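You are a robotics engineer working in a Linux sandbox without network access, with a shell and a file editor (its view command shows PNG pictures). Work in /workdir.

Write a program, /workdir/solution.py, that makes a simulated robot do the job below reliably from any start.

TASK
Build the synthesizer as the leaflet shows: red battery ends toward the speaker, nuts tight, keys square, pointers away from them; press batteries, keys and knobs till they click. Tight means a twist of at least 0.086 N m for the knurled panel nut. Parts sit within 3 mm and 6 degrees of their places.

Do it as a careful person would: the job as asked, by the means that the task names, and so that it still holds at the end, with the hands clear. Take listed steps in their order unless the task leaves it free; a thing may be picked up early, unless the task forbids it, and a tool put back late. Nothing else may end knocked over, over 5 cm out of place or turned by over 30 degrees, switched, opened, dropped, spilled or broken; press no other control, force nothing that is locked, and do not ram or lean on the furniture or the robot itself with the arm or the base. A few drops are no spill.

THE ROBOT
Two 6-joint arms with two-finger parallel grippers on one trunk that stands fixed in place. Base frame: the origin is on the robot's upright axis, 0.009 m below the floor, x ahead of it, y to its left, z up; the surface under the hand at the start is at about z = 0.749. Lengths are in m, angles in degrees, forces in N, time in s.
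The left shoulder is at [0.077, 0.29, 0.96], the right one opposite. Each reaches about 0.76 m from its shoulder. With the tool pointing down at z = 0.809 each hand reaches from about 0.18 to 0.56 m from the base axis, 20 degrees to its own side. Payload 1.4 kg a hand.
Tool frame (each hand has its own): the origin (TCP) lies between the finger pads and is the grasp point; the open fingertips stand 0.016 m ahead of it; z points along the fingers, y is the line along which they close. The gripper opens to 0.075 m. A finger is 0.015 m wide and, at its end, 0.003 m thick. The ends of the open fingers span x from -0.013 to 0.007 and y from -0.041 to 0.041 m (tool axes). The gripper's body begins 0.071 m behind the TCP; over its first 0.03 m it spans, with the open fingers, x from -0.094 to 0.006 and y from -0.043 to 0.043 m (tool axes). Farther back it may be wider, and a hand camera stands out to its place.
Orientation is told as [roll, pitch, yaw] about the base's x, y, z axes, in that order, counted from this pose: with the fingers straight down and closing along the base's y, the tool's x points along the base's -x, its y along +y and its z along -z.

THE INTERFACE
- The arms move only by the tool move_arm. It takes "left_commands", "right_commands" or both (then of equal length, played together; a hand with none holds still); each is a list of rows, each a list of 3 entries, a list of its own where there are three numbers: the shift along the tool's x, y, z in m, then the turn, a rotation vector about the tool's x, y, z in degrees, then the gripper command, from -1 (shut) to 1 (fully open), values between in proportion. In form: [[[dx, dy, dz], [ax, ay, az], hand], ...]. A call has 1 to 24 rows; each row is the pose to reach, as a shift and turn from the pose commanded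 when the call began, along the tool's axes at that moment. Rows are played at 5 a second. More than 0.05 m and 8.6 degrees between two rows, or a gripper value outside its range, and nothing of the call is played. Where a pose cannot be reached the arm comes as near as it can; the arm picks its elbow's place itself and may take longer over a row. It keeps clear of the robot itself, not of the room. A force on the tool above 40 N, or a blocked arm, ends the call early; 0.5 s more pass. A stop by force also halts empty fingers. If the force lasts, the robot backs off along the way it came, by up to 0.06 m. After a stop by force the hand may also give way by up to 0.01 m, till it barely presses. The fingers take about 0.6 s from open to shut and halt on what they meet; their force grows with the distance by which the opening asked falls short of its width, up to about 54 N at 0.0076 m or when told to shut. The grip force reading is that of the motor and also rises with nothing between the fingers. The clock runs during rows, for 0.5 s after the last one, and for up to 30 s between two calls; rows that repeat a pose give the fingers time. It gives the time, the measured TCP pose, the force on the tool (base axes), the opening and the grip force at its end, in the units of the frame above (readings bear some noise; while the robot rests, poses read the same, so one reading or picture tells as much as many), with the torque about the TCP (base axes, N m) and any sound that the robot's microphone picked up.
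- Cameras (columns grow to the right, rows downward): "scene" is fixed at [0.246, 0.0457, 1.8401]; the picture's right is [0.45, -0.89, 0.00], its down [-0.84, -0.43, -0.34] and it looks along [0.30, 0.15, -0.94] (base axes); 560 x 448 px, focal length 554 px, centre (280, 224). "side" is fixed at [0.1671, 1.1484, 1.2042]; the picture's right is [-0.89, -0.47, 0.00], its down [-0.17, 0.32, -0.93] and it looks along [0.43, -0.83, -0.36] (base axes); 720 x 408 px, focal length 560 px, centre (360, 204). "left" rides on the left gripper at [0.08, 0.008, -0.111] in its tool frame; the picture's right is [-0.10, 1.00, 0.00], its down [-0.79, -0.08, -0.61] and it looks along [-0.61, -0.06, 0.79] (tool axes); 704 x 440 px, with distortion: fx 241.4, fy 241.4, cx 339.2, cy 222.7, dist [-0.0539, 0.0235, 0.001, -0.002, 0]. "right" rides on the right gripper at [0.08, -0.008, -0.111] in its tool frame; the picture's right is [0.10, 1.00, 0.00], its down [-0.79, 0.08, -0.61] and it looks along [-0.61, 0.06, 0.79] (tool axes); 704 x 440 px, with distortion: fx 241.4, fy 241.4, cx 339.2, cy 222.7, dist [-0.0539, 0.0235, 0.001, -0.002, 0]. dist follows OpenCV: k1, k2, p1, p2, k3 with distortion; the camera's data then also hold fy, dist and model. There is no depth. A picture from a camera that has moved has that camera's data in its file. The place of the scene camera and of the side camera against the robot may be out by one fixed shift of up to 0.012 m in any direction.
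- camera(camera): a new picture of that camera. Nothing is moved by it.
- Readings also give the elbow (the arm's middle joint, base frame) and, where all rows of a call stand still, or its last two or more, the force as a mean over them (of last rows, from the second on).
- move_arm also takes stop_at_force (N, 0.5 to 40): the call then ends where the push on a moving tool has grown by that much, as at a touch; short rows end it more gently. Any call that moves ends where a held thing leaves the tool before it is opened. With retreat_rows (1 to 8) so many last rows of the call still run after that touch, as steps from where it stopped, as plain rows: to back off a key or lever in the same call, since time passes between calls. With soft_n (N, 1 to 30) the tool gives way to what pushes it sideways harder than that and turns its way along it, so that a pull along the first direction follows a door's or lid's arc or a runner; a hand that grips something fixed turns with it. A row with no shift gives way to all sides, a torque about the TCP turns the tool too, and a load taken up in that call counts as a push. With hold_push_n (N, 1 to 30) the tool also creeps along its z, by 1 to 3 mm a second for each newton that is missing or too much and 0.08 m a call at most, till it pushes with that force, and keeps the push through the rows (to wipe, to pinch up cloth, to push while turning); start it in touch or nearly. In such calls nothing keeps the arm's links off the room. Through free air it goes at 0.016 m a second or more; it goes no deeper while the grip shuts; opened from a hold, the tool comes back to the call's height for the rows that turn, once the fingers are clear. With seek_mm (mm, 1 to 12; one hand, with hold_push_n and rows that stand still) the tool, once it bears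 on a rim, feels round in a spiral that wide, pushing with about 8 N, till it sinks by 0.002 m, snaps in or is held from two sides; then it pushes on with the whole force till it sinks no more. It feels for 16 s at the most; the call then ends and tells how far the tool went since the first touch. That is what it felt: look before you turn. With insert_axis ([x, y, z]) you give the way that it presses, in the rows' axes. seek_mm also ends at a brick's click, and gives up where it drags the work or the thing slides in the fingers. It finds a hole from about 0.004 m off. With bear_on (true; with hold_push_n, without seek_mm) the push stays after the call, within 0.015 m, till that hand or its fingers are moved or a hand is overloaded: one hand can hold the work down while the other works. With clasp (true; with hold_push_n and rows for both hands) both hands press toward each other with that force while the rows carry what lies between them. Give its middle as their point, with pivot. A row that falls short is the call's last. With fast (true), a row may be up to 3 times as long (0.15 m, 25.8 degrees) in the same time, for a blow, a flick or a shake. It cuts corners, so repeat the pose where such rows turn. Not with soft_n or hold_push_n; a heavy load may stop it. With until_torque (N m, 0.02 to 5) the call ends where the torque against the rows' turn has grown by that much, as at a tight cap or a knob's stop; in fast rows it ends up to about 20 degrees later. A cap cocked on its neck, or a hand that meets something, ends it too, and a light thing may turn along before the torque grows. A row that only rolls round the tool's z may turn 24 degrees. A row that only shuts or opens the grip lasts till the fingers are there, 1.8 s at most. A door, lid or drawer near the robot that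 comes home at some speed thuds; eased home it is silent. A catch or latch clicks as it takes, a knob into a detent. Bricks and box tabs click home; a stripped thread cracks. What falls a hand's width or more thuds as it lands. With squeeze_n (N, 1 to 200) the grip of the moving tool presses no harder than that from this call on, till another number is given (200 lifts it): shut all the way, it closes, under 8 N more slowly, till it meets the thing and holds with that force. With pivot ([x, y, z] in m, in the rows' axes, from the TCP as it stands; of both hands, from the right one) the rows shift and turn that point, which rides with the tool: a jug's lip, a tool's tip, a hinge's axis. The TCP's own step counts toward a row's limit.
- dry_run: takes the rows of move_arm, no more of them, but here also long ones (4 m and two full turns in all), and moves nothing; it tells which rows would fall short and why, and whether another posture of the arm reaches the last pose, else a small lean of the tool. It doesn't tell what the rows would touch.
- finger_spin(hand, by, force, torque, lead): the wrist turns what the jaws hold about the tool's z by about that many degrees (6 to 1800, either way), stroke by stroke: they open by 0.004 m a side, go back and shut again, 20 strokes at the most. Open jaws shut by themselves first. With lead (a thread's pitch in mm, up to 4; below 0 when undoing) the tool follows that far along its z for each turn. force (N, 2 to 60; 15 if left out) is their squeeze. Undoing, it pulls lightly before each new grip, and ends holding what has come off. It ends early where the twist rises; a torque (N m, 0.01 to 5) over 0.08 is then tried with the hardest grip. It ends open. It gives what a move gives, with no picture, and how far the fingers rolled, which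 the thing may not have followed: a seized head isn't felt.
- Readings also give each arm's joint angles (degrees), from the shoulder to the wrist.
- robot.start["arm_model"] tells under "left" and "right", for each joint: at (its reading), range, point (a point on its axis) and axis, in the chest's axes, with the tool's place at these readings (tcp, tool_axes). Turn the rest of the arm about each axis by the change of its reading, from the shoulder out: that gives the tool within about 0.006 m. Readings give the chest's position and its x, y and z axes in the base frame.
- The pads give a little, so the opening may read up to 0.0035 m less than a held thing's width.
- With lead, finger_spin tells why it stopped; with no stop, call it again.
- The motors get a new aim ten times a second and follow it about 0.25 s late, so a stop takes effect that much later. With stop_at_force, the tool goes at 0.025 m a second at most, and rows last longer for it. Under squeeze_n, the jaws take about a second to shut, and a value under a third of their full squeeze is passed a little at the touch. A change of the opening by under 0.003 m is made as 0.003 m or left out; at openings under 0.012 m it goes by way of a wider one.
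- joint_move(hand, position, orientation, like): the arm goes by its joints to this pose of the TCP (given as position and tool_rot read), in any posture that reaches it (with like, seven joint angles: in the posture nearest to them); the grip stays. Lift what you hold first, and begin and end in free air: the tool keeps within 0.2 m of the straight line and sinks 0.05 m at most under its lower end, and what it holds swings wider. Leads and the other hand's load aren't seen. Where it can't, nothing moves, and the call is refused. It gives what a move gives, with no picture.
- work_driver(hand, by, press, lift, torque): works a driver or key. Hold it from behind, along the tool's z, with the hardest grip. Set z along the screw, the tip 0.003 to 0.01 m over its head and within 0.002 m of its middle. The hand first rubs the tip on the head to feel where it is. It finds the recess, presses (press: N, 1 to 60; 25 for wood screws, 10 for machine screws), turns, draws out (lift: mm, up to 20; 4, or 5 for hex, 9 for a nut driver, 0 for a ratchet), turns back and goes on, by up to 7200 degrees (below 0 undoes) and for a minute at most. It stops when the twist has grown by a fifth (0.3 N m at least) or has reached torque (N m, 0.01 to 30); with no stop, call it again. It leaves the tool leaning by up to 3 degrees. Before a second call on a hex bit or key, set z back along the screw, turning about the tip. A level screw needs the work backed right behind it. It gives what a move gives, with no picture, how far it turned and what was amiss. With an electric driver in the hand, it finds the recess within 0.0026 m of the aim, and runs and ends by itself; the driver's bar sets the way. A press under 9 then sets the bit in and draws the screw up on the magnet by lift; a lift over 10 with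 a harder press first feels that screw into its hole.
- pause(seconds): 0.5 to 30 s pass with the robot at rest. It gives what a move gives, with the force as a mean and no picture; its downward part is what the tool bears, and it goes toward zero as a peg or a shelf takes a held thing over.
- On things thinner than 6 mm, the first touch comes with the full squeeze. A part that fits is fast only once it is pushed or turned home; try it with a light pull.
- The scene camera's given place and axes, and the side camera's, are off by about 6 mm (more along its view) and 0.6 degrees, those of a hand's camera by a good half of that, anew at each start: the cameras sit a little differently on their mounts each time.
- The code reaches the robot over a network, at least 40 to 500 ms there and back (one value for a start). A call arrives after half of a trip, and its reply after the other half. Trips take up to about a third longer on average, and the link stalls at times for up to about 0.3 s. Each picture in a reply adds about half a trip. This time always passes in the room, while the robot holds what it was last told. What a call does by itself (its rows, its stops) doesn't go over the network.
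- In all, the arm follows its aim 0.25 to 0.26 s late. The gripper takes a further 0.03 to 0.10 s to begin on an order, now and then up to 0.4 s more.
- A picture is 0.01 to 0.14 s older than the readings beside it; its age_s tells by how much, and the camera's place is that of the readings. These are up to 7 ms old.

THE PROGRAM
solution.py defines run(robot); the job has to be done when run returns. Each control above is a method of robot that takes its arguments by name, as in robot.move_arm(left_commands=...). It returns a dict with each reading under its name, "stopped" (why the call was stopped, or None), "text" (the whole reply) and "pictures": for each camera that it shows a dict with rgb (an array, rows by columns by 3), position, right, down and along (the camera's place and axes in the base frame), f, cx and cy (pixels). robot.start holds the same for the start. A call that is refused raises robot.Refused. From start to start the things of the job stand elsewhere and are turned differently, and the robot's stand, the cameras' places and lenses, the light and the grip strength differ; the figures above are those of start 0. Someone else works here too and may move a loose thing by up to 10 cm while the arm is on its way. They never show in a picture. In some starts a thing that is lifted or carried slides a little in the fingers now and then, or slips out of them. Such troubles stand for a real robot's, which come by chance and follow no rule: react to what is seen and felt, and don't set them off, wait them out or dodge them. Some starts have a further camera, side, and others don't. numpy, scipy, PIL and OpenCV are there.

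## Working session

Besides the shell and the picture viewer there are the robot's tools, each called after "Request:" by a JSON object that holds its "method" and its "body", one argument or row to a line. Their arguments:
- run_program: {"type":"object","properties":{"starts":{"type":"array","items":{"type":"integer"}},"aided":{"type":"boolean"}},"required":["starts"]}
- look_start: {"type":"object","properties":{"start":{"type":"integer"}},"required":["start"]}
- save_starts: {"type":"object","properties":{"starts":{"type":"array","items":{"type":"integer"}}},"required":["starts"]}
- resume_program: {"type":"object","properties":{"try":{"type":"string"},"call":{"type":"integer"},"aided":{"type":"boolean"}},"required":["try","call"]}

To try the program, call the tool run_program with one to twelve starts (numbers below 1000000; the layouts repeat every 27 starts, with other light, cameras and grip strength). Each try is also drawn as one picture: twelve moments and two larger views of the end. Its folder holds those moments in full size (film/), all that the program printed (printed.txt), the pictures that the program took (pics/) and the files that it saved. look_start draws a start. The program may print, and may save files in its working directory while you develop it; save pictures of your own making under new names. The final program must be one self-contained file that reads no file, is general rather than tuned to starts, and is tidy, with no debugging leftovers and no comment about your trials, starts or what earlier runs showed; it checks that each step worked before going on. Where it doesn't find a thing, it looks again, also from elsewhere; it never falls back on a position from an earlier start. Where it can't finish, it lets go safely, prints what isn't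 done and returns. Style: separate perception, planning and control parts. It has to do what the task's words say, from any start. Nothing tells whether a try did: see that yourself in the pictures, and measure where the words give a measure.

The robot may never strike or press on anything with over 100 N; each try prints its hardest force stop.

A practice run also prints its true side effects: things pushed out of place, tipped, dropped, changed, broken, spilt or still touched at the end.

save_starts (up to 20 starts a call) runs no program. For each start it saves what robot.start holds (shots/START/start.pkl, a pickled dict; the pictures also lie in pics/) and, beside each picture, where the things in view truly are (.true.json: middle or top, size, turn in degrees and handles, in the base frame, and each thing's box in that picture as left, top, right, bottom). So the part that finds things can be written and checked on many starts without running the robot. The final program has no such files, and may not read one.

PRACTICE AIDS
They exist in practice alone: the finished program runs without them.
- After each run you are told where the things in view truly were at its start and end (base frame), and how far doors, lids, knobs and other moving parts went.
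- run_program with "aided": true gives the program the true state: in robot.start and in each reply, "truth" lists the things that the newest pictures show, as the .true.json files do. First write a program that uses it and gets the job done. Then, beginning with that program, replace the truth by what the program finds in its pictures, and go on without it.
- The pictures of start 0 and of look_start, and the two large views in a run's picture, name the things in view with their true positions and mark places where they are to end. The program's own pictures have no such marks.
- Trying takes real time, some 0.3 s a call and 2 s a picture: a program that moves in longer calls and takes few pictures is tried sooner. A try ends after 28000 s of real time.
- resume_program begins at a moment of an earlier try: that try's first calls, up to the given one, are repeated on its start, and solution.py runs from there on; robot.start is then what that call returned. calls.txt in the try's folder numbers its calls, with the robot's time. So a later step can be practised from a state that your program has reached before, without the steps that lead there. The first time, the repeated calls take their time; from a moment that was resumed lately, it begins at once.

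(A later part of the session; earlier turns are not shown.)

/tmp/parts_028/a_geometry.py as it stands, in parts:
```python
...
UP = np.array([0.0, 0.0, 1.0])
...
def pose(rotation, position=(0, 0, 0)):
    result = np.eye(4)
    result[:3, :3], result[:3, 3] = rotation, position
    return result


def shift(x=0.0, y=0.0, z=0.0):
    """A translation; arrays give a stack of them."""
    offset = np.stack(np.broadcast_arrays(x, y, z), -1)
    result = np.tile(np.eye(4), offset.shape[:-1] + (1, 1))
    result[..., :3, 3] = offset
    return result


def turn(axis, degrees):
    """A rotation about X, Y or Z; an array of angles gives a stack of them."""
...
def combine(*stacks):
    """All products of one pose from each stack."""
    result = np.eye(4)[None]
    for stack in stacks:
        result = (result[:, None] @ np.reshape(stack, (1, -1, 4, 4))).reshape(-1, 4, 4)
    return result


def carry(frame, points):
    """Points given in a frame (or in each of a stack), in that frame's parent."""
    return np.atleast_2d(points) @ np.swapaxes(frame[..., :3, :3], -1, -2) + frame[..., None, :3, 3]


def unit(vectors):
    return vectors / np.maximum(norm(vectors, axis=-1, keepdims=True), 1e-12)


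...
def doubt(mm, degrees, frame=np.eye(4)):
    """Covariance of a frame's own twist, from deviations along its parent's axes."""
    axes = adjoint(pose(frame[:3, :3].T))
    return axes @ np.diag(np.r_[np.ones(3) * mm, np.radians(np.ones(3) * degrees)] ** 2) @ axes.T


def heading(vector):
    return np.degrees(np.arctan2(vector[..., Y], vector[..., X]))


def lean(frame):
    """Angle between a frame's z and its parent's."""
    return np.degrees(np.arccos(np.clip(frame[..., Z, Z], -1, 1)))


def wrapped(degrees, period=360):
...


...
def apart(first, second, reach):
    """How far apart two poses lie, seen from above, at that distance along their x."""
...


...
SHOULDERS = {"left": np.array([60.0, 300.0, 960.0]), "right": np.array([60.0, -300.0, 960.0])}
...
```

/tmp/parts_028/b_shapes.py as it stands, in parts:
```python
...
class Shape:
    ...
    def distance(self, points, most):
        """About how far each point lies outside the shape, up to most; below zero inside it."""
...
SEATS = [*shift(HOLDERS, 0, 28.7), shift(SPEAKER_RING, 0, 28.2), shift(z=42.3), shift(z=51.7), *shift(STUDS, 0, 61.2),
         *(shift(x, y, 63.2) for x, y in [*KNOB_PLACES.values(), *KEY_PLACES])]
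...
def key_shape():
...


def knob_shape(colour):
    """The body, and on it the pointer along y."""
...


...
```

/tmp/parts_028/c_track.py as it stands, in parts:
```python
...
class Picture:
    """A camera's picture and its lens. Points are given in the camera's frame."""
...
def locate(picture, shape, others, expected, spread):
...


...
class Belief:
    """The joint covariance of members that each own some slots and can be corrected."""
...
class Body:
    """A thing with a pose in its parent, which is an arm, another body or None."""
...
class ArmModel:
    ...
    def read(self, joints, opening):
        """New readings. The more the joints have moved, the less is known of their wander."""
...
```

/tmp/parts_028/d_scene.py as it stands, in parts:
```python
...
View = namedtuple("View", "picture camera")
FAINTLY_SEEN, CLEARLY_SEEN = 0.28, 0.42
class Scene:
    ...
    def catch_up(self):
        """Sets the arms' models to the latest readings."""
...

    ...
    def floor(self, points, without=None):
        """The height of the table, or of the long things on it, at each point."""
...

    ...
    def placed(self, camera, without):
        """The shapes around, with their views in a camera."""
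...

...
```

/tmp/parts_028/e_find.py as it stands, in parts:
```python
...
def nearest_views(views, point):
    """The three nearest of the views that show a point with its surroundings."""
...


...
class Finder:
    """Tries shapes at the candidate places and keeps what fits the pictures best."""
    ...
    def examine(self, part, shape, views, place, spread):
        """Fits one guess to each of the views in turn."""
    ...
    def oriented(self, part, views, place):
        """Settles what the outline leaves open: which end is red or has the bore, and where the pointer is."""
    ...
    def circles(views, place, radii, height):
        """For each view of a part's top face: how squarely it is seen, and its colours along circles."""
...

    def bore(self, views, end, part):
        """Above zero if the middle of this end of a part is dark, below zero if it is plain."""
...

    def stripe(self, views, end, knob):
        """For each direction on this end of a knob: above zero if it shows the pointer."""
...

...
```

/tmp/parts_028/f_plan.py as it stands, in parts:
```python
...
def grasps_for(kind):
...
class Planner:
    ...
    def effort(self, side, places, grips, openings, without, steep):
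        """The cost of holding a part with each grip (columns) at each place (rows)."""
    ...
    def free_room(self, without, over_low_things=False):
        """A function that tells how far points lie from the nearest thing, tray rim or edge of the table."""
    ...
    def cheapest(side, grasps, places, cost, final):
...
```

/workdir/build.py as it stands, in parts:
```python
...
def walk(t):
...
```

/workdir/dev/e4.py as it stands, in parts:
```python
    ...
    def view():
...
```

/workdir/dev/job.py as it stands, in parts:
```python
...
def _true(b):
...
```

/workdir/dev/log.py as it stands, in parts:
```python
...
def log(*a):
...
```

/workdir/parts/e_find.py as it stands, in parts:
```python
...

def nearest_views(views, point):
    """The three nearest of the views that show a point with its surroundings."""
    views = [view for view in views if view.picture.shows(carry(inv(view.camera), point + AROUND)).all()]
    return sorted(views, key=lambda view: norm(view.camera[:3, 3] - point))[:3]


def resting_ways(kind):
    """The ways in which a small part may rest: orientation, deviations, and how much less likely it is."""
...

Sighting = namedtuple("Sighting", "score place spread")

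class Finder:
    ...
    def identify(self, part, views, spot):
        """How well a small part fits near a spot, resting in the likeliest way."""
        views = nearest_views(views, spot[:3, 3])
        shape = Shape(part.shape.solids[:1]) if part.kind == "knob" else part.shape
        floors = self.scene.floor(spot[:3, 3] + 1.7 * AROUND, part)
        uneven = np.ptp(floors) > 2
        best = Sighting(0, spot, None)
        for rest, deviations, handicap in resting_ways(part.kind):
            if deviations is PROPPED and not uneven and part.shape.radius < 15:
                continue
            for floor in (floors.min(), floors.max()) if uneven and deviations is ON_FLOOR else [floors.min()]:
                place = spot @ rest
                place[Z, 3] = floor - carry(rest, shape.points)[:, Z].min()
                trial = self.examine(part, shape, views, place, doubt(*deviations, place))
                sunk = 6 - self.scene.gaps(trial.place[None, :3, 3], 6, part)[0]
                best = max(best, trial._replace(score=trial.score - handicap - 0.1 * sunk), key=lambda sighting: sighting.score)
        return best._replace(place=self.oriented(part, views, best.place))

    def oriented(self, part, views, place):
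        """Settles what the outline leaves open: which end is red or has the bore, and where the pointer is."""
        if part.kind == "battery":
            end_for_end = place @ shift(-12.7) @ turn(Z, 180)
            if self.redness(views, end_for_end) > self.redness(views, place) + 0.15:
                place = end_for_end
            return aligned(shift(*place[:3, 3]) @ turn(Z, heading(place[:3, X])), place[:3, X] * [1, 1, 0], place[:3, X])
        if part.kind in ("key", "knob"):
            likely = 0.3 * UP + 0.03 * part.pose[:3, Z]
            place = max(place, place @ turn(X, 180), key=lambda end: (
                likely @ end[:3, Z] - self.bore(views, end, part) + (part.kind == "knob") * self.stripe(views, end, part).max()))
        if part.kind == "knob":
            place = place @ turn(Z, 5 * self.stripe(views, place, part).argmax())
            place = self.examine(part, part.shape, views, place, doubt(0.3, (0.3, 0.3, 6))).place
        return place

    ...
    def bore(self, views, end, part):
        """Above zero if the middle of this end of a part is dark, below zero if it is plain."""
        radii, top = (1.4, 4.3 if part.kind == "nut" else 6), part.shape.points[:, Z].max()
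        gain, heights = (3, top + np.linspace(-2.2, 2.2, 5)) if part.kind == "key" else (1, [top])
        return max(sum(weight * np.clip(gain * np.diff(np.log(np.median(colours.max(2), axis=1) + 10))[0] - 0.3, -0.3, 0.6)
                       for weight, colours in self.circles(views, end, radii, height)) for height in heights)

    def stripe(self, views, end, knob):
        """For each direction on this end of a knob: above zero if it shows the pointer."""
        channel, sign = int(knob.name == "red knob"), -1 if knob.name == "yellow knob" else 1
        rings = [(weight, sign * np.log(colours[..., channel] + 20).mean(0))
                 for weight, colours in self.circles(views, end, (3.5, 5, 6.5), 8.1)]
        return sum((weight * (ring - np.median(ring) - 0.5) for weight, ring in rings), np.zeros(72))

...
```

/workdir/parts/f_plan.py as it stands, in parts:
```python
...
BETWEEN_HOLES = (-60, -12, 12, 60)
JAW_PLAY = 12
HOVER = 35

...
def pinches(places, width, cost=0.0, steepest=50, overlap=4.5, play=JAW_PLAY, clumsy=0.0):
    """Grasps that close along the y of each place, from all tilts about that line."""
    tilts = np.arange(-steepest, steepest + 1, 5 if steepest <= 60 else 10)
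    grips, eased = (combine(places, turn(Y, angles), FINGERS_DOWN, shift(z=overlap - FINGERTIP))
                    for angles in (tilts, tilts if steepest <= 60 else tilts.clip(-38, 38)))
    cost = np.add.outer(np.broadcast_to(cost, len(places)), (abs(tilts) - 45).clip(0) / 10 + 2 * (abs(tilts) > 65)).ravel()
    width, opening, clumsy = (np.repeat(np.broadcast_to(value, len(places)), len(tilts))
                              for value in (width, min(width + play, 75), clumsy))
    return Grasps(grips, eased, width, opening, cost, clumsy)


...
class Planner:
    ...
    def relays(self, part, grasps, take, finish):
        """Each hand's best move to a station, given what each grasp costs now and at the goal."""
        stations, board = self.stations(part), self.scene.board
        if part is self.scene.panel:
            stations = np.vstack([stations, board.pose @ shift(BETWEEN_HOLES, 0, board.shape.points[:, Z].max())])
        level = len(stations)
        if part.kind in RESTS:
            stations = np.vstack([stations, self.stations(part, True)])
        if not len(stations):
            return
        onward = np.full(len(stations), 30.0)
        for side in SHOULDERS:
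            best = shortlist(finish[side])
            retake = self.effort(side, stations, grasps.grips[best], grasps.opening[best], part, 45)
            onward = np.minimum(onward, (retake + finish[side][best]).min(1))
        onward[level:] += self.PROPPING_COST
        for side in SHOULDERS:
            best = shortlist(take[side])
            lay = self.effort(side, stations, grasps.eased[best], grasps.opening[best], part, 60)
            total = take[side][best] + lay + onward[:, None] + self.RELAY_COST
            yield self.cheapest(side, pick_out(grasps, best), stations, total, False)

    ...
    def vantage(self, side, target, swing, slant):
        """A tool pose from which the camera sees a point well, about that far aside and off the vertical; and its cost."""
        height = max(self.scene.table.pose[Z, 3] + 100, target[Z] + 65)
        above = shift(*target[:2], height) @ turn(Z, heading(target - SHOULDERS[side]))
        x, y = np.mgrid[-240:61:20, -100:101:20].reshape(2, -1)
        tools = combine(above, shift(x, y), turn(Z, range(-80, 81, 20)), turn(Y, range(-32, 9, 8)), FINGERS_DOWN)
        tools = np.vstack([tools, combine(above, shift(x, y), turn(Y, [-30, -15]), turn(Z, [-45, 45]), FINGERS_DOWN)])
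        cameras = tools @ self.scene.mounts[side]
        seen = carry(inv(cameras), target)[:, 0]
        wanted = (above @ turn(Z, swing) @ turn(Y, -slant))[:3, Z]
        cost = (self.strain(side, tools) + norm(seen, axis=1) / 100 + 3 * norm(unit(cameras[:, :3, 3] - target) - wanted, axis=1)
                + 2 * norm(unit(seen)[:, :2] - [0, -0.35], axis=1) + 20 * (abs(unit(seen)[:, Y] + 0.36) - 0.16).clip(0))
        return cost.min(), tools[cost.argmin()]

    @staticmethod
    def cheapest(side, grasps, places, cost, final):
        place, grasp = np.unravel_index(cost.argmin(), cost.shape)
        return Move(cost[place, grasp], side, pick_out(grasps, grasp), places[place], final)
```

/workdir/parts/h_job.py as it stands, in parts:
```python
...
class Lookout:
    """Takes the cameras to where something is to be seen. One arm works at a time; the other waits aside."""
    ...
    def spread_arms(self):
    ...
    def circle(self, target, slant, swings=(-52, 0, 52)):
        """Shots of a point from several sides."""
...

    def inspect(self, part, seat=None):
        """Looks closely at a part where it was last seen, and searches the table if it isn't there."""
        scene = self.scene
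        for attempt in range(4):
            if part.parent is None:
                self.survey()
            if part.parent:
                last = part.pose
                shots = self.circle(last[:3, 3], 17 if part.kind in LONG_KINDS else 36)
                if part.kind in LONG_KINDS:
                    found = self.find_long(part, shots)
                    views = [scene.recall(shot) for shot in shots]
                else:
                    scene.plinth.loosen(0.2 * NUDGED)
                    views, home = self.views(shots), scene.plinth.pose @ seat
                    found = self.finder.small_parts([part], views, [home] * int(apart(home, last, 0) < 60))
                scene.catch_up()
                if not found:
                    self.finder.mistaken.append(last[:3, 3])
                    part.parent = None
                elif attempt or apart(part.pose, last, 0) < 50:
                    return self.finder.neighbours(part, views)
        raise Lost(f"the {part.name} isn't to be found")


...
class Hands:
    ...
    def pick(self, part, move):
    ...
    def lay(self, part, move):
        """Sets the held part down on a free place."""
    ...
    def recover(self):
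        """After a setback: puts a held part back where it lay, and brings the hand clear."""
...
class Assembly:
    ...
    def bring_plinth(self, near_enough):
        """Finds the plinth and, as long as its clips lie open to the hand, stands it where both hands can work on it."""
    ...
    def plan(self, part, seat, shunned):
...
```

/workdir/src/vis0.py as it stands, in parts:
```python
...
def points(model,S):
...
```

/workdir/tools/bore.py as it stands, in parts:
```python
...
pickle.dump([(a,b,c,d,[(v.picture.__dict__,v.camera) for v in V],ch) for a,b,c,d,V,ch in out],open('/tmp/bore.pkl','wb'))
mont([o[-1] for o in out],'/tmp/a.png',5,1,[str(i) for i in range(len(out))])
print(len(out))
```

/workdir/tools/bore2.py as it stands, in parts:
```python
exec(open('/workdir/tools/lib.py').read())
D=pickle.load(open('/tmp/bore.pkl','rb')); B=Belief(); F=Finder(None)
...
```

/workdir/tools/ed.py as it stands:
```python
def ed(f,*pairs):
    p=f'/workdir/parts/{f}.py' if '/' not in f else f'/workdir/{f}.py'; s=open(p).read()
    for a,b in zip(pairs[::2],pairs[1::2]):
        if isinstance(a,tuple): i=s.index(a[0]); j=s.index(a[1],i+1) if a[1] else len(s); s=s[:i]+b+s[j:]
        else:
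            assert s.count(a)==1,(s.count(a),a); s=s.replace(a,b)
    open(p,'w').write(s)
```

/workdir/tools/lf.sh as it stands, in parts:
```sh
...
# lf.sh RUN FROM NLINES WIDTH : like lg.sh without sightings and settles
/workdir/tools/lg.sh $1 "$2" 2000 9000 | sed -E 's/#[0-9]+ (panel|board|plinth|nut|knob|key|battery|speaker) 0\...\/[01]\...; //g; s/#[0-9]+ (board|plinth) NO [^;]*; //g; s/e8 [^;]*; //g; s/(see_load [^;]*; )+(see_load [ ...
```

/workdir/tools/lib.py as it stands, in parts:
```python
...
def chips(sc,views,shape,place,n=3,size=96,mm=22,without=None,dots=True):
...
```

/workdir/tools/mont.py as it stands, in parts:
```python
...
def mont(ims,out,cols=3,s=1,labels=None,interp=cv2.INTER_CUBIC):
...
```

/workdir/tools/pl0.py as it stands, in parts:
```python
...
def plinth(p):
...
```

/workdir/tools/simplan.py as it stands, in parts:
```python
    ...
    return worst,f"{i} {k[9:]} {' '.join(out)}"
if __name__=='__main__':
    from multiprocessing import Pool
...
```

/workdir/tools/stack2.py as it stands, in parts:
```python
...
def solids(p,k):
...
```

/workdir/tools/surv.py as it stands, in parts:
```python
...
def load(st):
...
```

```bash
cd /workdir && python - <<'E'
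exec(open('tools/ed.py').read())
ed('f_plan','tilts.clip(-38, 38)))','tilts.clip(*FLATTEST)))',
'''    cost = np.add.outer(np.broadcast_to(cost, len(places)), (abs(tilts) - 45).clip(0) / 10 + 2 * (abs(tilts) > 65)).ravel()
''','''    toppling = np.interp(abs(tilts - tilts.clip(*FLATTEST)), [22, 32, 42, 52], [0, 2, 4, 8])
    cost = np.add.outer(np.broadcast_to(cost, len(places)), (abs(tilts) - 45).clip(0) / 10 + toppling).ravel()
''','JAW_PLAY = 12\n','''# How far the hand may tilt, camera down and camera up, as it stands a small part on the table.
FLATTEST = (-46, 38)
JAW_PLAY = 12
''')
E
cat > dev/e9.py <<'E'
def _tumble(A,part,goal):
    pl=A.planner; G=grasps_for(part.kind); G=G._replace(eased=G.grips); M=[]
    for side in SHOULDERS:
        c=pl.effort(side,part.pose,G.grips,G.opening,None,45)[0]+pl.effort(side,goal,G.grips,G.opening,part,60)
        M.append(pl.cheapest(side,G,goal,c,False))
    m=min(M,key=lambda m:m.cost)
    if not np.isfinite(m.cost) or m.cost>25: return False
    A.hands.pick(part,m); A.hands.lay(part,m); return True
def _build(A):
    sc=A.scene; L=A.lookout; L.spread_arms(); A.bring_plinth(25); rng=np.random.default_rng(int(os.getcwd().split('start')[-1].split('_')[0]))
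    for k,part in enumerate([*sc.knobs,*sc.keys[:3],sc.nuts[0]]):
        seat=SEATS[sc.parts.index(part)-1]; log('> install',part.name,'TUMBLE')
        try:
            for tilt in (90,180)[:1+(rng.random()<0.3)]:
                L.inspect(part,seat)
                if lean(part.pose)>tilt-20: continue
                room=A.planner.free_room(part)
                for _ in range(40):
                    p=np.array([rng.uniform(330,600),rng.uniform(-280,120),0]); R=turn(Z,rng.uniform(0,360))@turn(Y,tilt)
                    if room(p[None])[0]<12: continue
                    p[2]=sc.floor(p[None],part)[0]-carry(R,part.shape.points)[:,2].min()
                    if _tumble(A,part,combine(shift(*p),R,turn(Z,range(0,360,90 if part.kind=='key' else 30)))): break
        except Setback: A.hands.recover()
        except Lost: log('CASE',part.name,'LOST early'); continue
        laid=part.pose; part.local=shift(*part.local[:3,3]); shunned=[]; hist=[]
        for att in range(7):
            move=None
            try:
                L.inspect(part,seat); t=_true(part).split('tilt ')[-1][:-1]
                hist.append(f"{lean(part.pose):.0f}/{t}#{_SPY[0].n}"+(f"({laid[:3,2]@part.pose[:3,2]:+.1f})" if att==0 else ''))
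                if lean(part.pose)<10: break
                move=A.plan(part,seat,shunned); tried=part.pose@move.grasp.grips
                if move.final: hist.append('final'); break
                A.hands.pick(part,move); A.hands.lay(part,move)
            except Setback as e:
                hist.append('!'); A.hands.recover()
                if move: shunned.append(tried); L.finder.mistaken.append(tried[:3,3])
            except Lost: hist.append('LOST'); break
        log('CASE',part.name,f'laid {lean(laid):.0f} {laid[:3,3].round()} {laid[:3,2].round(2)}:',*hist)
Assembly.build=_build
E
python tools/bore2.py | grep -v key
```

```text
 0 yello  | w[]                   bore +0.00 stripe +0.00 | w[0.35, 0.53]         bore -0.12 stripe +0.04
 1 red k  | w[0.33]               bore -0.05 stripe -0.03 | w[0.28]               bore -0.05 stripe -0.01
 2 yello  | w[]                   bore +0.00 stripe +0.00 | w[0.33, 0.5]          bore -0.15 stripe -0.07
 3 yello  | w[0.2]                bore -0.02 stripe -0.07 | w[0.33]               bore -0.09 stripe -0.08
 4 red k  | w[0.31]               bore -0.09 stripe -0.11 | w[0.26]               bore -0.08 stripe +0.04
 5 red k  | w[0.85, 0.81, 0.82]   bore +1.48 stripe -0.89 | w[]                   bore +0.00 stripe +0.00
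 6 red k  | w[0.24]               bore -0.07 stripe +0.05 | w[0.23]               bore +0.03 stripe -0.06
 7 red k  | w[0.44, 0.15]         bore -0.16 stripe +0.10 | w[]                   bore +0.00 stripe +0.00
 8 red k  | w[0.15, 0.52]         bore -0.18 stripe +0.12 | w[]                   bore +0.00 stripe +0.00
 9 red k  | w[0.06]               bore -0.00 stripe -0.01 | w[0.14, 0.51]         bore -0.19 stripe +0.23
10 yello  | w[]                   bore +0.00 stripe +0.00 | w[0.24, 0.48]         bore -0.09 stripe +0.01
13 red k  | w[0.54]               bore -0.16 stripe +0.30 | w[0.09]               bore -0.00 stripe -0.02
14 blue   | w[]                   bore +0.00 stripe +0.00 | w[0.5, 0.36]          bore -0.25 stripe +0.18
16 red k  | w[0.28]               bore -0.05 stripe -0.09 | w[0.21]               bore -0.06 stripe +0.02
20 red k  | w[0.14, 0.55]         bore -0.20 stripe +0.23 | w[0.12]               bore +0.01 stripe -0.03
21 blue   | w[0.32]               bore -0.09 stripe -0.09 | w[0.34]               bore -0.07 stripe -0.12
22 blue   | w[]                   bore +0.00 stripe +0.00 | w[0.45, 0.28]         bore +0.12 stripe -0.30
25 blue   | w[0.3, 0.46]          bore -0.22 stripe +0.25 | w[]                   bore +0.00 stripe +0.00
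26 blue   | w[]                   bore +0.00 stripe +0.00 | w[0.47, 0.28]         bore -0.22 stripe +0.22
28 yello  | w[]                   bore +0.00 stripe +0.00 | w[0.18, 0.34]         bore -0.08 stripe -0.06
29 yello  | w[0.86, 0.86, 0.97]   bore +1.60 stripe -1.16 | w[]                   bore +0.00 stripe +0.00
30 yello  | w[0.78, 0.8, 0.81]    bore +1.43 stripe -0.97 | w[]                   bore +0.00 stripe +0.00
31 green  | w[0.43, 0.26]         bore -0.20 stripe -0.07 | w[]                   bore +0.00 stripe +0.00
32 green  | w[0.79, 0.95, 0.83]   bore +1.54 stripe -1.12 | w[]                   bore +0.00 stripe +0.00
33 green  | w[0.8, 0.8, 0.83]     bore +1.45 stripe -0.94 | w[]                   bore +0.00 stripe +0.00
34 red k  | w[0.33]               bore -0.07 stripe -0.02 | w[0.29]               bore -0.07 stripe +0.06
```

```bash
cd /workdir && python - <<'E'
exec(open('tools/ed.py').read())
ed('f_plan','turn(Y, range(-32, 9, 8))','turn(Y, range(-40, 9, 8))')
ed('e_find','''def nearest_views(views, point):
    """The three nearest of the views that show a point with its surroundings."""''','''def nearest_views(views, point, count=3):
    """The nearest of the views that show a point with its surroundings."""''','point))[:3]\n\n\ndef resting','point))[:count]\n\n\ndef resting',
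'''        views = nearest_views(views, spot[:3, 3])
        shape = Shape(part.shape.solids[:1]) if part.kind == "knob" else part.shape
''','''        views, shape = nearest_views(views, spot[:3, 3], 4), unmarked(part)
''','trial = self.examine(part, shape, views, place, doubt(*deviations, place))','trial = self.examine(part, shape, views[:3], place, doubt(*deviations, place))',
'''Sighting = namedtuple(''','''def unmarked(part):
    """A part's shape, less a knob's pointer."""
    return Shape(part.shape.solids[:1]) if part.kind == "knob" else part.shape


Sighting = namedtuple(''',
'''            likely = 0.3 * UP + 0.03 * part.pose[:3, Z]
''','''            views, likely = [self.centred(view, part, place) for view in views], 0.3 * UP + 0.03 * part.pose[:3, Z]
''','''self.stripe(views, end, part).max()))''','''self.stripe(views, end, part).max(initial=0)))''','np.median(ring) - 0.5)','np.median(ring) - 0.3)',
'''    @staticmethod
    def redness(''','''    def centred(self, view, part, place):
        """The view with its camera set right by the outline of a part at that place."""
        fit = locate(view.picture, unmarked(part), self.scene.placed(view.camera, part), inv(view.camera) @ place, doubt(1, 1))
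        return view._replace(camera=place @ inv(fit.view)) if fit.score > FAINTLY_SEEN else view

    @staticmethod
    def redness(''')
ed('h_job','''[home] * int(apart(home, last, 0) < 60))
''','''[home] * int(apart(home, last, 0) < 60))
                    if found and part.kind in ("knob", "key") and abs(part.pose[Z, Z]) < 0.6:
                        self.look_end_on(part, views)
''','''    def inspect(self, part, seat=None):''','''    def look_end_on(self, part, views):
        """A low look along a part that lies on its side, to tell its top from its bore."""
        middle = part.pose[:3, 3]
        self.scene.catch_up()
        swing = wrapped(heading(part.pose[:3, Z]) - heading(middle - SHOULDERS[self.active]), 180)
        views = nearest_views(views + self.views(self.circle(middle, 58, [swing])), middle, 4)
        part.local = inv(self.scene.table.pose) @ self.finder.oriented(part, views, part.pose)

    def inspect(self, part, seat=None):''')
ed('f_plan','''        stations, board = self.stations(part), self.scene.board
''','''        stations, board = self.stations(part), self.scene.board
        if lean(part.pose) > 45:
            stations = stations[self.scene.plinth.shape.distance(carry(inv(self.scene.plinth.pose), stations[:, :3, 3]), 99) > 70]
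''')
E
cat >> dev/e9.py <<'E'
_CASES=[]
def _leo(self,part,views,_f=Lookout.look_end_on,_o=Finder.oriented):
    def o(F,part,views,place):
        r=_o(F,part,views,place); V=[F.centred(v,part,r) for v in views]; C=[]
        for v,w in zip(V,views):
            d=dict(v.picture.__dict__); d['smooth']=d['smooth'].astype(np.float16); C.append((d,v.camera,w.camera))
        with open('cases.pkl','ab') as f: pickle.dump((_SPY[0].n,part.name,r,C),f)
        return r
    Finder.oriented=o
    try: _f(self,part,views)
    finally: Finder.oriented=_o
Lookout.look_end_on=_leo
E
python build.py log job e9
```

```text
2409 lines
```

```bash
cd /workdir && grep -c "look_end_on" solution.py && grep -n "def _build" solution.py && diff -r parts /tmp/parts_028 | grep -c '^<'
```

```text
4
2366:def _build(A):
38
```

Request:
{"method": "run_program", "body": {
  "starts": [120,123,117,124],
  "aided": true
}}

```text
start 120: the program ran to its end; ended at 788 s after 360 calls; force stops 0; side effects: none; picture: runs/030_start120/film.png
truly, at the start (base frame, m): synthesizer plinth middle [0.431, 0.119, 0.782], turned -179.0 degrees; speaker middle [0.346, 0.389, 0.759], turned -86.0 degrees; circuit board middle [0.629, 0.314, 0.779], turned -104.0 degrees; front panel middle [0.529, -0.258, 0.768], turned -105.0 degrees; battery middle [0.552, 0.328, 0.764], turned -131.0 degrees; battery middle [0.406, 0.307, 0.756], turned 78.0 degrees; knurled panel nut middle [0.221, -0.246, 0.755], turned 179.0 degrees; knurled panel nut middle [0.372, -0.201, 0.763], turned 75.0 degrees; key cap middle [0.504, -0.138, 0.763], turned -68.0 degrees; key cap middle [0.465, -0.19, 0.763], turned -105.0 degrees; key cap middle [0.452, -0.238, 0.763], turned -105.0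 degrees; key cap middle [0.439, -0.286, 0.763], turned -105.0 degrees; key cap middle [0.426, -0.335, 0.763], turned -105.0 degrees; red knob middle [0.392, -0.065, 0.758], turned 160.0 degrees; yellow knob middle [0.295, -0.164, 0.758], turned -99.0 degrees; green knob middle [0.417, -0.177, 0.765], turned -69.0 degrees
truly, at the end (base frame, m): synthesizer plinth middle [0.335, 0.086, 0.782], turned -120.0 degrees; speaker middle [0.346, 0.389, 0.759], turned -86.0 degrees; circuit board middle [0.629, 0.314, 0.779], turned -104.0 degrees; front panel middle [0.53, -0.258, 0.768], turned -105.0 degrees; battery middle [0.552, 0.328, 0.764], turned -131.0 degrees; battery middle [0.406, 0.307, 0.756], turned 78.0 degrees; knurled panel nut middle [0.221, -0.246, 0.755], turned 179.0 degrees; knurled panel nut middle [0.488, 0.097, 0.757], turned -47.0 degrees; key cap middle [0.505, -0.138, 0.763], turned -68.0 degrees; key cap middle [0.465, -0.189, 0.763], turned -105.0 degrees; key cap middle [0.452, -0.237, 0.763], turned -106.0 degrees; key cap middle [0.4, -0.253, 0.763], turned 120.0 degrees; key cap middle [0.428, -0.333, 0.763], turned -104.0 degrees; red knob middle [0.339, 0.308, 0.757], turned -156.0 degrees; yellow knob middle [0.379, -0.295, 0.765], turned -144.0 degrees; green knob middle [0.351, -0.254, 0.765], turned -44.0 degrees

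start 123: the program ran to its end; ended at 1257 s after 474 calls; force stops 0; side effects: none; picture: runs/030_start123/film.png
truly, at the start (base frame, m): synthesizer plinth middle [0.336, 0.211, 0.768], turned 156.0 degrees; speaker middle [0.403, 0.404, 0.753], turned -21.0 degrees; circuit board middle [0.566, 0.529, 0.765], turned 88.0 degrees; front panel middle [0.569, -0.122, 0.755], turned -92.0 degrees; battery middle [0.336, 0.378, 0.742], turned 68.0 degrees; battery middle [0.491, 0.537, 0.75], turned -63.0 degrees; knurled panel nut middle [0.416, -0.099, 0.75], turned -119.0 degrees; knurled panel nut middle [0.4, -0.046, 0.75], turned -171.0 degrees; key cap middle [0.492, -0.019, 0.75], turned -92.0 degrees; key cap middle [0.49, -0.069, 0.75], turned -92.0 degrees; key cap middle [0.489, -0.119, 0.75], turned -92.0 degrees; key cap middle [0.506, -0.169, 0.75], turned -107.0 degrees; key cap middle [0.485, -0.219, 0.75], turned -92.0 degrees; red knob middle [0.403, -0.001, 0.751], turned -172.0 degrees; yellow knob middle [0.267, -0.152, 0.743], turned 148.0 degrees; green knob middle [0.321, 0.011, 0.744], turned 93.0 degrees
truly, at the end (base frame, m): synthesizer plinth middle [0.285, 0.189, 0.768], turned -91.0 degrees; speaker middle [0.403, 0.404, 0.753], turned -21.0 degrees; circuit board middle [0.566, 0.529, 0.765], turned 88.0 degrees; front panel middle [0.57, -0.121, 0.755], turned -92.0 degrees; battery middle [0.336, 0.378, 0.742], turned 68.0 degrees; battery middle [0.491, 0.537, 0.75], turned -63.0 degrees; knurled panel nut middle [0.429, -0.112, 0.75], turned -98.0 degrees; knurled panel nut middle [0.402, -0.044, 0.75], turned -171.0 degrees; key cap middle [0.494, -0.018, 0.75], turned -92.0 degrees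; key cap middle [0.492, -0.068, 0.75], turned -92.0 degrees; key cap middle [0.4, -0.174, 0.75], turned -61.0 degrees; key cap middle [0.508, -0.168, 0.75], turned -107.0 degrees; key cap middle [0.457, 0.276, 0.742], turned -119.0 degrees; red knob middle [0.405, -0.001, 0.751], turned -172.0 degrees; yellow knob middle [0.267, -0.152, 0.743], turned 148.0 degrees; green knob middle [0.397, 0.294, 0.743], turned -180.0 degrees

start 117: the program ran to its end; ended at 775 s after 343 calls; force stops 0; side effects: none; picture: runs/030_start117/film.png
truly, at the start (base frame, m): synthesizer plinth middle [0.383, 0.135, 0.769], turned 154.0 degrees; speaker middle [0.401, 0.417, 0.746], turned 10.0 degrees; circuit board middle [0.662, 0.419, 0.761], turned -112.0 degrees; front panel middle [0.634, -0.188, 0.755], turned -93.0 degrees; battery middle [0.382, 0.301, 0.743], turned 140.0 degrees; battery middle [0.436, 0.51, 0.751], turned 13.0 degrees; knurled panel nut middle [0.527, -0.109, 0.75], turned 116.0 degrees; knurled panel nut middle [0.34, -0.147, 0.742], turned -1.0 degrees; key cap middle [0.395, -0.033, 0.742], turned 46.0 degrees; key cap middle [0.466, -0.036, 0.742], turned -159.0 degrees; key cap middle [0.554, -0.162, 0.75], turned 70.0 degrees; key cap middle [0.568, -0.059, 0.75], turned -17.0 degrees; key cap middle [0.539, -0.329, 0.745], turned -19.0 degrees; red knob middle [0.321, -0.045, 0.744], turned 80.0 degrees; yellow knob middle [0.453, -0.274, 0.752], turned 151.0 degrees; green knob middle [0.499, -0.325, 0.744], turned -80.0 degrees
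truly, at the end (base frame, m): synthesizer plinth middle [0.335, 0.134, 0.769], turned -90.0 degrees; speaker middle [0.401, 0.417, 0.746], turned 10.0 degrees; circuit board middle [0.662, 0.419, 0.761], turned -112.0 degrees; front panel middle [0.635, -0.187, 0.755], turned -93.0 degrees; battery middle [0.382, 0.301, 0.743], turned 140.0 degrees; battery middle [0.436, 0.51, 0.751], turned 13.0 degrees; knurled panel nut middle [0.527, -0.108, 0.75], turned 116.0 degrees; knurled panel nut middle [0.34, -0.147, 0.742], turned -1.0 degrees; key cap middle [0.395, -0.033, 0.742], turned 46.0 degrees; key cap middle [0.466, -0.036, 0.742], turned -159.0 degrees; key cap middle [0.555, -0.161, 0.75], turned 70.0 degrees; key cap middle [0.569, -0.058, 0.75], turned -17.0 degrees; key cap middle [0.54, -0.326, 0.745], turned -18.0 degrees; red knob middle [0.321, -0.045, 0.744], turned 80.0 degrees; yellow knob middle [0.341, 0.37, 0.744], turned 1.0 degrees; green knob middle [0.304, -0.097, 0.744], turned -29.0 degrees

start 124: the program ran to its end; ended at 634 s after 250 calls; force stops 0; side effects: none; picture: runs/030_start124/film.png
truly, at the start (base frame, m): synthesizer plinth middle [0.379, 0.202, 0.775], turned -14.0 degrees; speaker middle [0.358, 0.422, 0.76], turned -128.0 degrees; circuit board middle [0.513, 0.56, 0.771], turned -84.0 degrees; front panel middle [0.619, -0.133, 0.761], turned -87.0 degrees; battery middle [0.357, 0.552, 0.757], turned 106.0 degrees; battery middle [0.318, 0.351, 0.749], turned 124.0 degrees; knurled panel nut middle [0.385, -0.271, 0.748], turned 158.0 degrees; knurled panel nut middle [0.375, -0.146, 0.748], turned -129.0 degrees; key cap middle [0.462, 0.003, 0.748], turned -130.0 degrees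; key cap middle [0.553, -0.082, 0.756], turned 111.0 degrees; key cap middle [0.539, -0.138, 0.756], turned -87.0 degrees; key cap middle [0.542, -0.188, 0.756], turned -87.0 degrees; key cap middle [0.561, -0.264, 0.756], turned 114.0 degrees; red knob middle [0.42, -0.128, 0.758], turned -139.0 degrees; yellow knob middle [0.486, -0.284, 0.75], turned 48.0 degrees; green knob middle [0.51, -0.092, 0.758], turned 83.0 degrees
truly, at the end (base frame, m): synthesizer plinth middle [0.301, 0.016, 0.775], turned -91.0 degrees; speaker middle [0.358, 0.422, 0.76], turned -128.0 degrees; circuit board middle [0.513, 0.56, 0.771], turned -84.0 degrees; front panel middle [0.619, -0.133, 0.761], turned -87.0 degrees; battery middle [0.357, 0.552, 0.757], turned 106.0 degrees; battery middle [0.318, 0.351, 0.749], turned 124.0 degrees; knurled panel nut middle [0.385, -0.271, 0.748], turned 158.0 degrees; knurled panel nut middle [0.375, -0.146, 0.748], turned -129.0 degrees; key cap middle [0.462, 0.003, 0.748], turned -130.0 degrees; key cap middle [0.553, -0.082, 0.756], turned 111.0 degrees; key cap middle [0.47, -0.218, 0.756], turned -90.0 degrees; key cap middle [0.542, -0.187, 0.756], turned -87.0 degrees; key cap middle [0.561, -0.263, 0.756], turned 114.0 degrees; red knob middle [0.414, -0.208, 0.758], turned -131.0 degrees; yellow knob middle [0.488, -0.281, 0.75], turned 47.0 degrees; green knob middle [0.326, -0.218, 0.75], turned -122.0 degrees
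```

```bash
cd /workdir && rm -rf runs/030*/pics; for d in runs/030*; do echo $d; grep -a "^CASE\|^!!\|^Trace" $d/log.txt | cut -c1-150; done
```

```text
runs/030_start117
!! lay Setback stopped in row 3 (left hand): the held thing left the tool; the commanded pose is now the measured one #58
CASE red knob laid 0 [332. -43. 747.] [0.   0.01 1.  ]: 0/0#102(+1.0)
CASE yellow knob laid 93 [ 468. -279.  758.] [ 0.3  -0.95 -0.05]: 91/86#135(-1.0) 180/180#155 89/86#181 0/0#201
CASE green knob laid 92 [ 522. -243.  761.] [ 0.09 -1.   -0.03]: 89/86#231(+1.0) 0/0#252
CASE blue knob laid 89 [ 386. -282.  748.] [-0.99  0.15  0.01]: 89/#268(+1.0) 0/#287
CASE key laid 0 [ 566. -160.  753.] [-0.  0.  1.]: 0/0#299(+1.0)
CASE key laid 0 [477. -35. 745.] [0. 0. 1.]: 0/0#311(+1.0)
CASE key laid 0 [406. -32. 745.] [0. 0. 1.]: 0/0#329(+1.0)
CASE nut laid 0 [ 351. -147.  745.] [-0. -0.  1.]: 0/0#341(+1.0)
runs/030_start120
CASE red knob laid 89 [405. -62. 763.] [0.33 0.94 0.01]: 90/90#87(+1.0) 0/0#107
CASE yellow knob laid 89 [ 308. -162.  763.] [-0.98  0.21  0.02]: 89/86#132(+1.0) 0/0#150
CASE green knob laid 92 [ 383. -127.  771.] [ 0.48  0.88 -0.04]: 90/90#182(+1.0) 0/0#204
CASE blue knob laid 0 [ 276. -173.  761.] [-0.  0.  1.]: 0/#216(+1.0)
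!! pick Setback the fingers don't get around the key #231
CASE key laid 1 [ 464. -238.  767.] [-0.   -0.01  1.  ]: 0/0#239(+1.0)
!! lay Setback something lies under the key #281
CASE key laid 86 [ 405. -146.  771.] [-0.85  0.51  0.07]: 90/90#270(+1.0) ! 90/90#295 0/0#316
CASE key laid 0 [ 477. -188.  768.] [-0.    0.01  1.  ]: 0/0#328(+1.0)
CASE nut laid 88 [498. 100. 761.] [-0.75 -0.66  0.03]: 90/90#359(+1.0) final
runs/030_start123
!! lay Setback something lies under the red knob #89
CASE red knob laid 3 [404.   4. 754.] [0.06 0.01 1.  ]: 0/0#102(+1.0)
CASE yellow knob laid 0 [ 272. -147.  746.] [-0. -0.  1.]: 0/0#120(+1.0)
CASE green knob laid 90 [324.  16. 747.] [-1.   -0.04  0.  ]: 90/90#136(+1.0) 0/0#157
CASE blue knob laid 87 [426. -64. 755.] [-0.74  0.67  0.05]: 90/#187(+1.0) 0/#206
CASE key laid 88 [518. 105. 748.] [-1.   -0.06  0.04]: 90/90#240(-1.0) 180/180#260 90/90#285 0/0#304
CASE key laid 0 [494. -62. 753.] [0.   0.01 1.  ]: 0/0#323(+1.0)
CASE key laid 91 [ 358. -193.  757.] [-0.53  0.85 -0.02]: 90/90#353(+1.0) 0/0#372
CASE nut laid 175 [369. -79. 754.] [-0.09  0.01 -1.  ]: 180/180#427(+1.0) 90/90#451 0/0#473
runs/030_start124
!! pick Setback the red knob isn't where it was #77
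CASE red knob laid 0 [ 409. -126.  761.] [-0.    0.01  1.  ]: 0/0#92(+1.0)
CASE yellow knob laid 0 [ 475. -283.  753.] [-0.  0.  1.]: 0/0#104(+1.0)
CASE green knob laid 91 [ 435. -184.  768.] [ 0.1  -1.   -0.01]: 90/90#130(+1.0) 0/0#151
CASE blue knob laid 0 [514.   4. 753.] [-0.  0.  1.]: 0/#163(+1.0)
CASE key laid 0 [ 531. -186.  759.] [0. 0. 1.]: 0/0#175(+1.0)
CASE key laid 97 [ 487. -192.  765.] [-0.37 -0.92 -0.12]: 90/90#206(+1.0) 0/0#225
CASE key laid 0 [450.   5. 751.] [0. 0. 1.]: 0/0#237(+1.0)
CASE nut laid 0 [ 374. -270.  751.] [ 0. -0.  1.]: 0/0#249(+1.0)
```

```bash
cd /workdir && cat > tools/cases.py <<'E'
exec(open('/workdir/tools/lib.py').read())
import re
def cases():
    out=[]; B=Belief()
    for p in sorted(glob.glob('/workdir/runs/*/cases.pkl')):
        f=open(p,'rb'); txt=open(p.replace('cases.pkl','log.txt'),errors='ignore').read()
        while 1:
            try: n,name,place,C=pickle.load(f)
            except EOFError: break
            if f'#{n}(-1' in txt or f'#{n}(-0.9' in txt: place=place@turn(X,180)
            V=[]
            for d,c,c0 in C: q=Picture.__new__(Picture); q.__dict__.update(d); q.smooth=q.smooth.astype(np.float32); V.append(View(q,c))
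            out.append((p.split('start')[1][:3]+f'#{n}',Body(B,name,key_shape() if name=='key' else knob_shape(name.split()[0])),place,V))
    return out
if __name__=='__main__':
    class S: placed=lambda *a:[]
    D=cases(); mont([chips(S(),V,part.shape,place,4,size=130,mm=15,dots=0) for _,part,place,V in D],'/tmp/a.png',3,1,[str(i)+' '+d[0] for i,d in enumerate(D)])
    F=Finder(None)
    for i,(tag,part,place,V) in enumerate(D):
        s=''
        for end in (place,place@turn(X,180)):
            s+=' |'+''.join(f" w{w:.2f} b{F.bore([v],end,part)/w:+.2f}"+(f" s{F.stripe([v],end,part).max()/w:+.2f};" if part.kind=='knob' else ';') for v in V for w,_ in F.circles([v],end,(1,),8))
        print(i,part.name[:4],s)
E
python tools/cases.py
```

```text
0 yell  | w0.09 b-0.16 s-0.04; | w0.30 b-0.27 s-0.19; w0.75 b+0.04 s-0.18;
1 yell  | w0.32 b-0.15 s+0.05; | w0.70 b+0.54 s-0.08; w0.20 b-0.08 s-0.24;
2 gree  | w0.37 b-0.30 s+0.60; w0.80 b-0.30 s+0.52; | w0.19 b-0.26 s-0.26;
3 blue  | w0.09 b-0.24 s-0.04; w0.74 b-0.30 s+0.68; w0.51 b-0.30 s+0.64; w0.29 b-0.30 s+0.45; |
4 blue  | w0.50 b-0.30 s+0.65; w0.75 b-0.30 s+0.68; w0.11 b-0.29 s-0.09; w0.29 b-0.30 s+0.48; |
5 red   | | w0.30 b+0.07 s-0.21; w0.71 b+0.21 s-0.25; w0.41 b+0.16 s-0.23;
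6 red   | | w0.33 b+0.19 s-0.22; w0.31 b+0.07 s-0.23; w0.76 b+0.23 s-0.22;
7 yell  | w0.47 b-0.23 s+0.22; w0.24 b-0.18 s-0.06; w0.37 b-0.18 s+0.03; |
8 yell  | w0.23 b-0.19 s-0.07; w0.38 b-0.22 s+0.09; w0.34 b-0.16 s+0.07; |
9 yell  | w0.24 b-0.17 s-0.06; w0.33 b-0.14 s+0.06; w0.35 b-0.16 s+0.07; |
10 gree  | | w0.32 b+0.06 s-0.23; w0.23 b+0.09 s-0.23; w0.80 b+0.34 s-0.19;
11 key  | w0.08 b-0.13; w0.44 b-0.04; w0.77 b-0.30; |
12 key  | w0.36 b+0.01; w0.05 b-0.09; w0.78 b-0.26; |
13 gree  | w0.49 b-0.30 s+0.24; w0.47 b-0.30 s+0.26; w0.23 b-0.30 s+0.12; |
14 gree  | w0.47 b-0.28 s+0.24; w0.44 b-0.30 s+0.24; w0.23 b-0.21 s+0.10; |
15 blue  | w0.39 b-0.30 s+0.59; w0.76 b-0.30 s+0.62; | w0.17 b-0.15 s-0.25;
16 key  | w0.33 b+0.07; w0.49 b+0.35; w0.82 b-0.26; |
17 key  | w0.12 b-0.29; | w0.07 b+0.33; w0.38 b+0.63; w0.75 b+0.61;
18 key  | w0.38 b-0.20; w0.75 b-0.30; | w0.20 b+0.08;
19 gree  | w0.34 b-0.30 s+0.75; w0.76 b-0.30 s+0.65; | w0.12 b-0.23 s-0.19;
20 key  | w0.05 b-0.27; w0.39 b-0.30; w0.80 b-0.24; |
```

View /tmp/a.png

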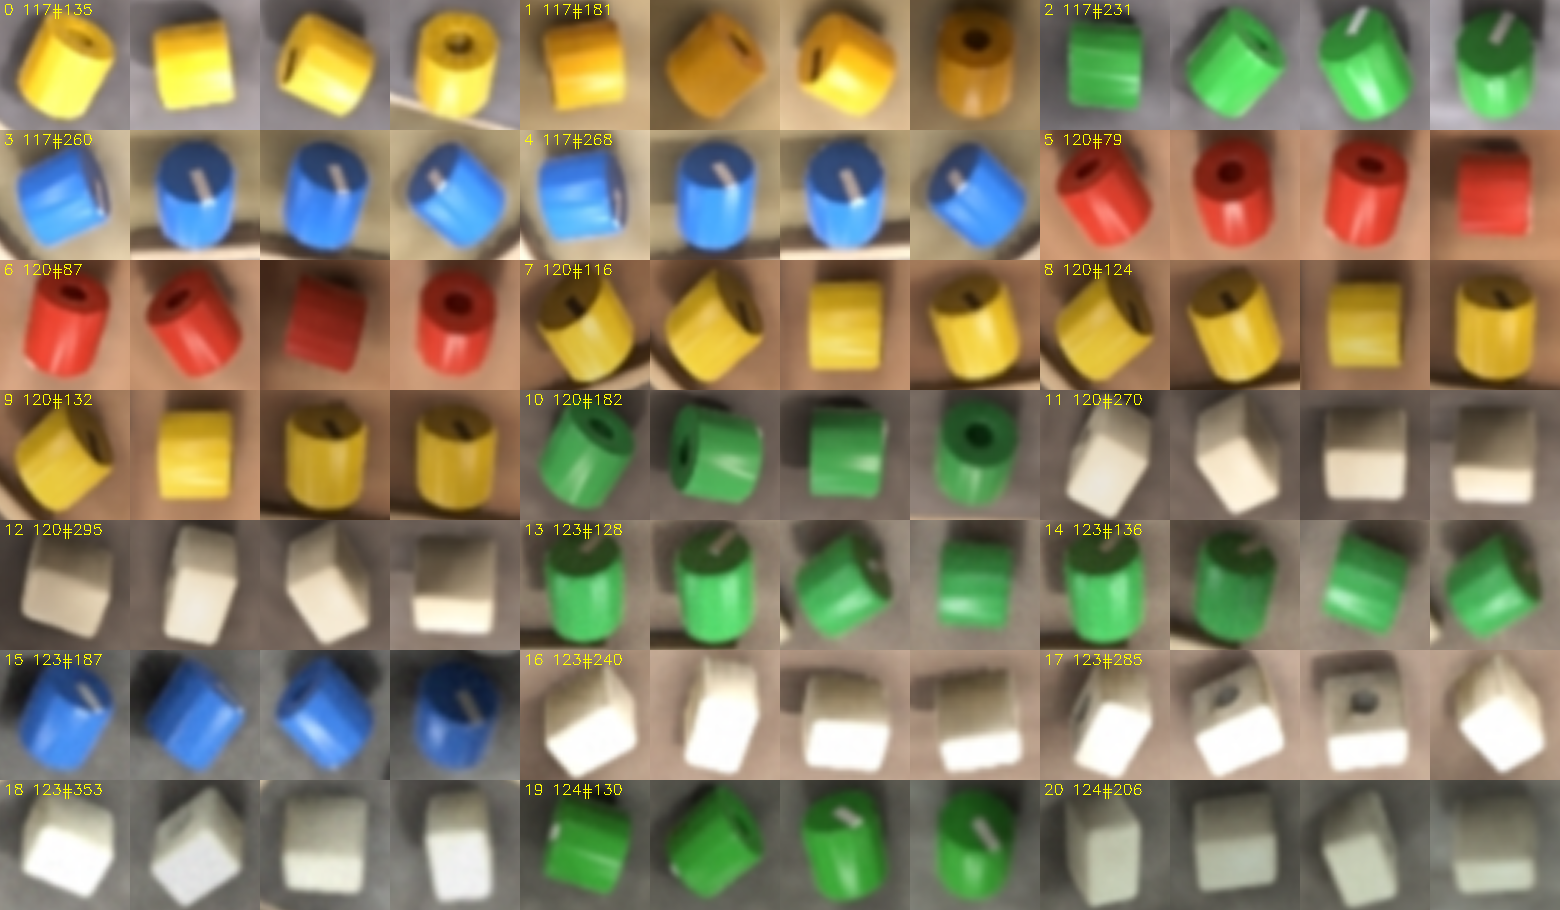

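```bash
cd /workdir && python - <<'E'
exec(open('tools/ed.py').read())
ed('e_find',('''        radii, top = (1.4, 4.3''','''    def stripe('''),'''        radii, top = (1.4, 4.3) if part.kind == "nut" else (1.2, 2.3, 5.6), part.shape.points[:, Z].max()
        gain, heights = {"nut": (1, [0]), "knob": (2, [0]), "key": (3, [-1.1, 0, 1.1, 2.2])}[part.kind]

        def darkness(colours):
            *inner, outer = np.log(np.median(colours.max(2), axis=1) + 10)
            return np.clip(gain * (outer - min(inner)) - 0.3, -0.3, 0.6)

        return max(sum(weight * darkness(colours) for weight, colours in self.circles(views, end, radii, top + height))
                   for height in heights)

''','''            place = max(place, place @ turn(X, 180), key=lambda end: (
                likely @ end[:3, Z] - self.bore(views, end, part) + (part.kind == "knob") * self.stripe(views, end, part).max(initial=0)))
''','''            facing = [abs(unit((inv(place) @ view.camera)[:3, 3])[Z]) for view in views]
            end_on = [view for view, each in zip(views, facing) if each > max(facing) - 0.15]
            place = max(place, place @ turn(X, 180), key=lambda end: (
                likely @ end[:3, Z] - self.bore(end_on, end, part)
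                + (part.kind == "knob") * self.stripe(end_on, end, part).max(initial=0)))
''')
E
python tools/cases.py
```

```text
0 yell  | w0.09 b-0.01 s-0.04; | w0.30 b-0.24 s-0.19; w0.75 b+0.41 s-0.18;
1 yell  | w0.32 b+0.03 s+0.05; | w0.70 b+0.60 s-0.08; w0.20 b+0.13 s-0.24;
2 gree  | w0.37 b-0.29 s+0.60; w0.80 b-0.25 s+0.52; | w0.19 b-0.24 s-0.26;
3 blue  | w0.09 b-0.26 s-0.04; w0.74 b-0.28 s+0.68; w0.51 b-0.29 s+0.64; w0.29 b-0.26 s+0.45; |
4 blue  | w0.50 b-0.27 s+0.65; w0.75 b-0.24 s+0.68; w0.11 b-0.30 s-0.09; w0.29 b-0.28 s+0.48; |
5 red   | | w0.30 b+0.47 s-0.21; w0.71 b+0.60 s-0.25; w0.41 b+0.60 s-0.23;
6 red   | | w0.33 b+0.60 s-0.22; w0.31 b+0.48 s-0.23; w0.76 b+0.60 s-0.22;
7 yell  | w0.47 b-0.06 s+0.22; w0.24 b-0.08 s-0.06; w0.37 b-0.04 s+0.03; |
8 yell  | w0.23 b-0.08 s-0.07; w0.38 b-0.11 s+0.09; w0.34 b-0.00 s+0.07; |
9 yell  | w0.24 b-0.06 s-0.06; w0.33 b+0.02 s+0.06; w0.35 b-0.01 s+0.07; |
10 gree  | | w0.32 b+0.44 s-0.23; w0.23 b+0.46 s-0.23; w0.80 b+0.60 s-0.19;
11 key  | w0.08 b-0.15; w0.44 b-0.06; w0.77 b-0.30; |
12 key  | w0.36 b-0.07; w0.05 b-0.14; w0.78 b-0.26; |
13 gree  | w0.49 b-0.29 s+0.24; w0.47 b-0.30 s+0.26; w0.23 b-0.26 s+0.12; |
14 gree  | w0.47 b-0.24 s+0.24; w0.44 b-0.24 s+0.24; w0.23 b-0.15 s+0.10; |
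15 blue  | w0.39 b-0.25 s+0.59; w0.76 b-0.28 s+0.62; | w0.17 b+0.01 s-0.25;
16 key  | w0.33 b+0.05; w0.49 b+0.30; w0.82 b-0.30; |
17 key  | w0.12 b-0.28; | w0.07 b+0.41; w0.38 b+0.62; w0.75 b+0.61;
18 key  | w0.38 b-0.22; w0.75 b-0.30; | w0.20 b+0.12;
19 gree  | w0.34 b-0.30 s+0.75; w0.76 b-0.30 s+0.65; | w0.12 b-0.14 s-0.19;
20 key  | w0.05 b-0.27; w0.39 b-0.27; w0.80 b-0.24; |
```

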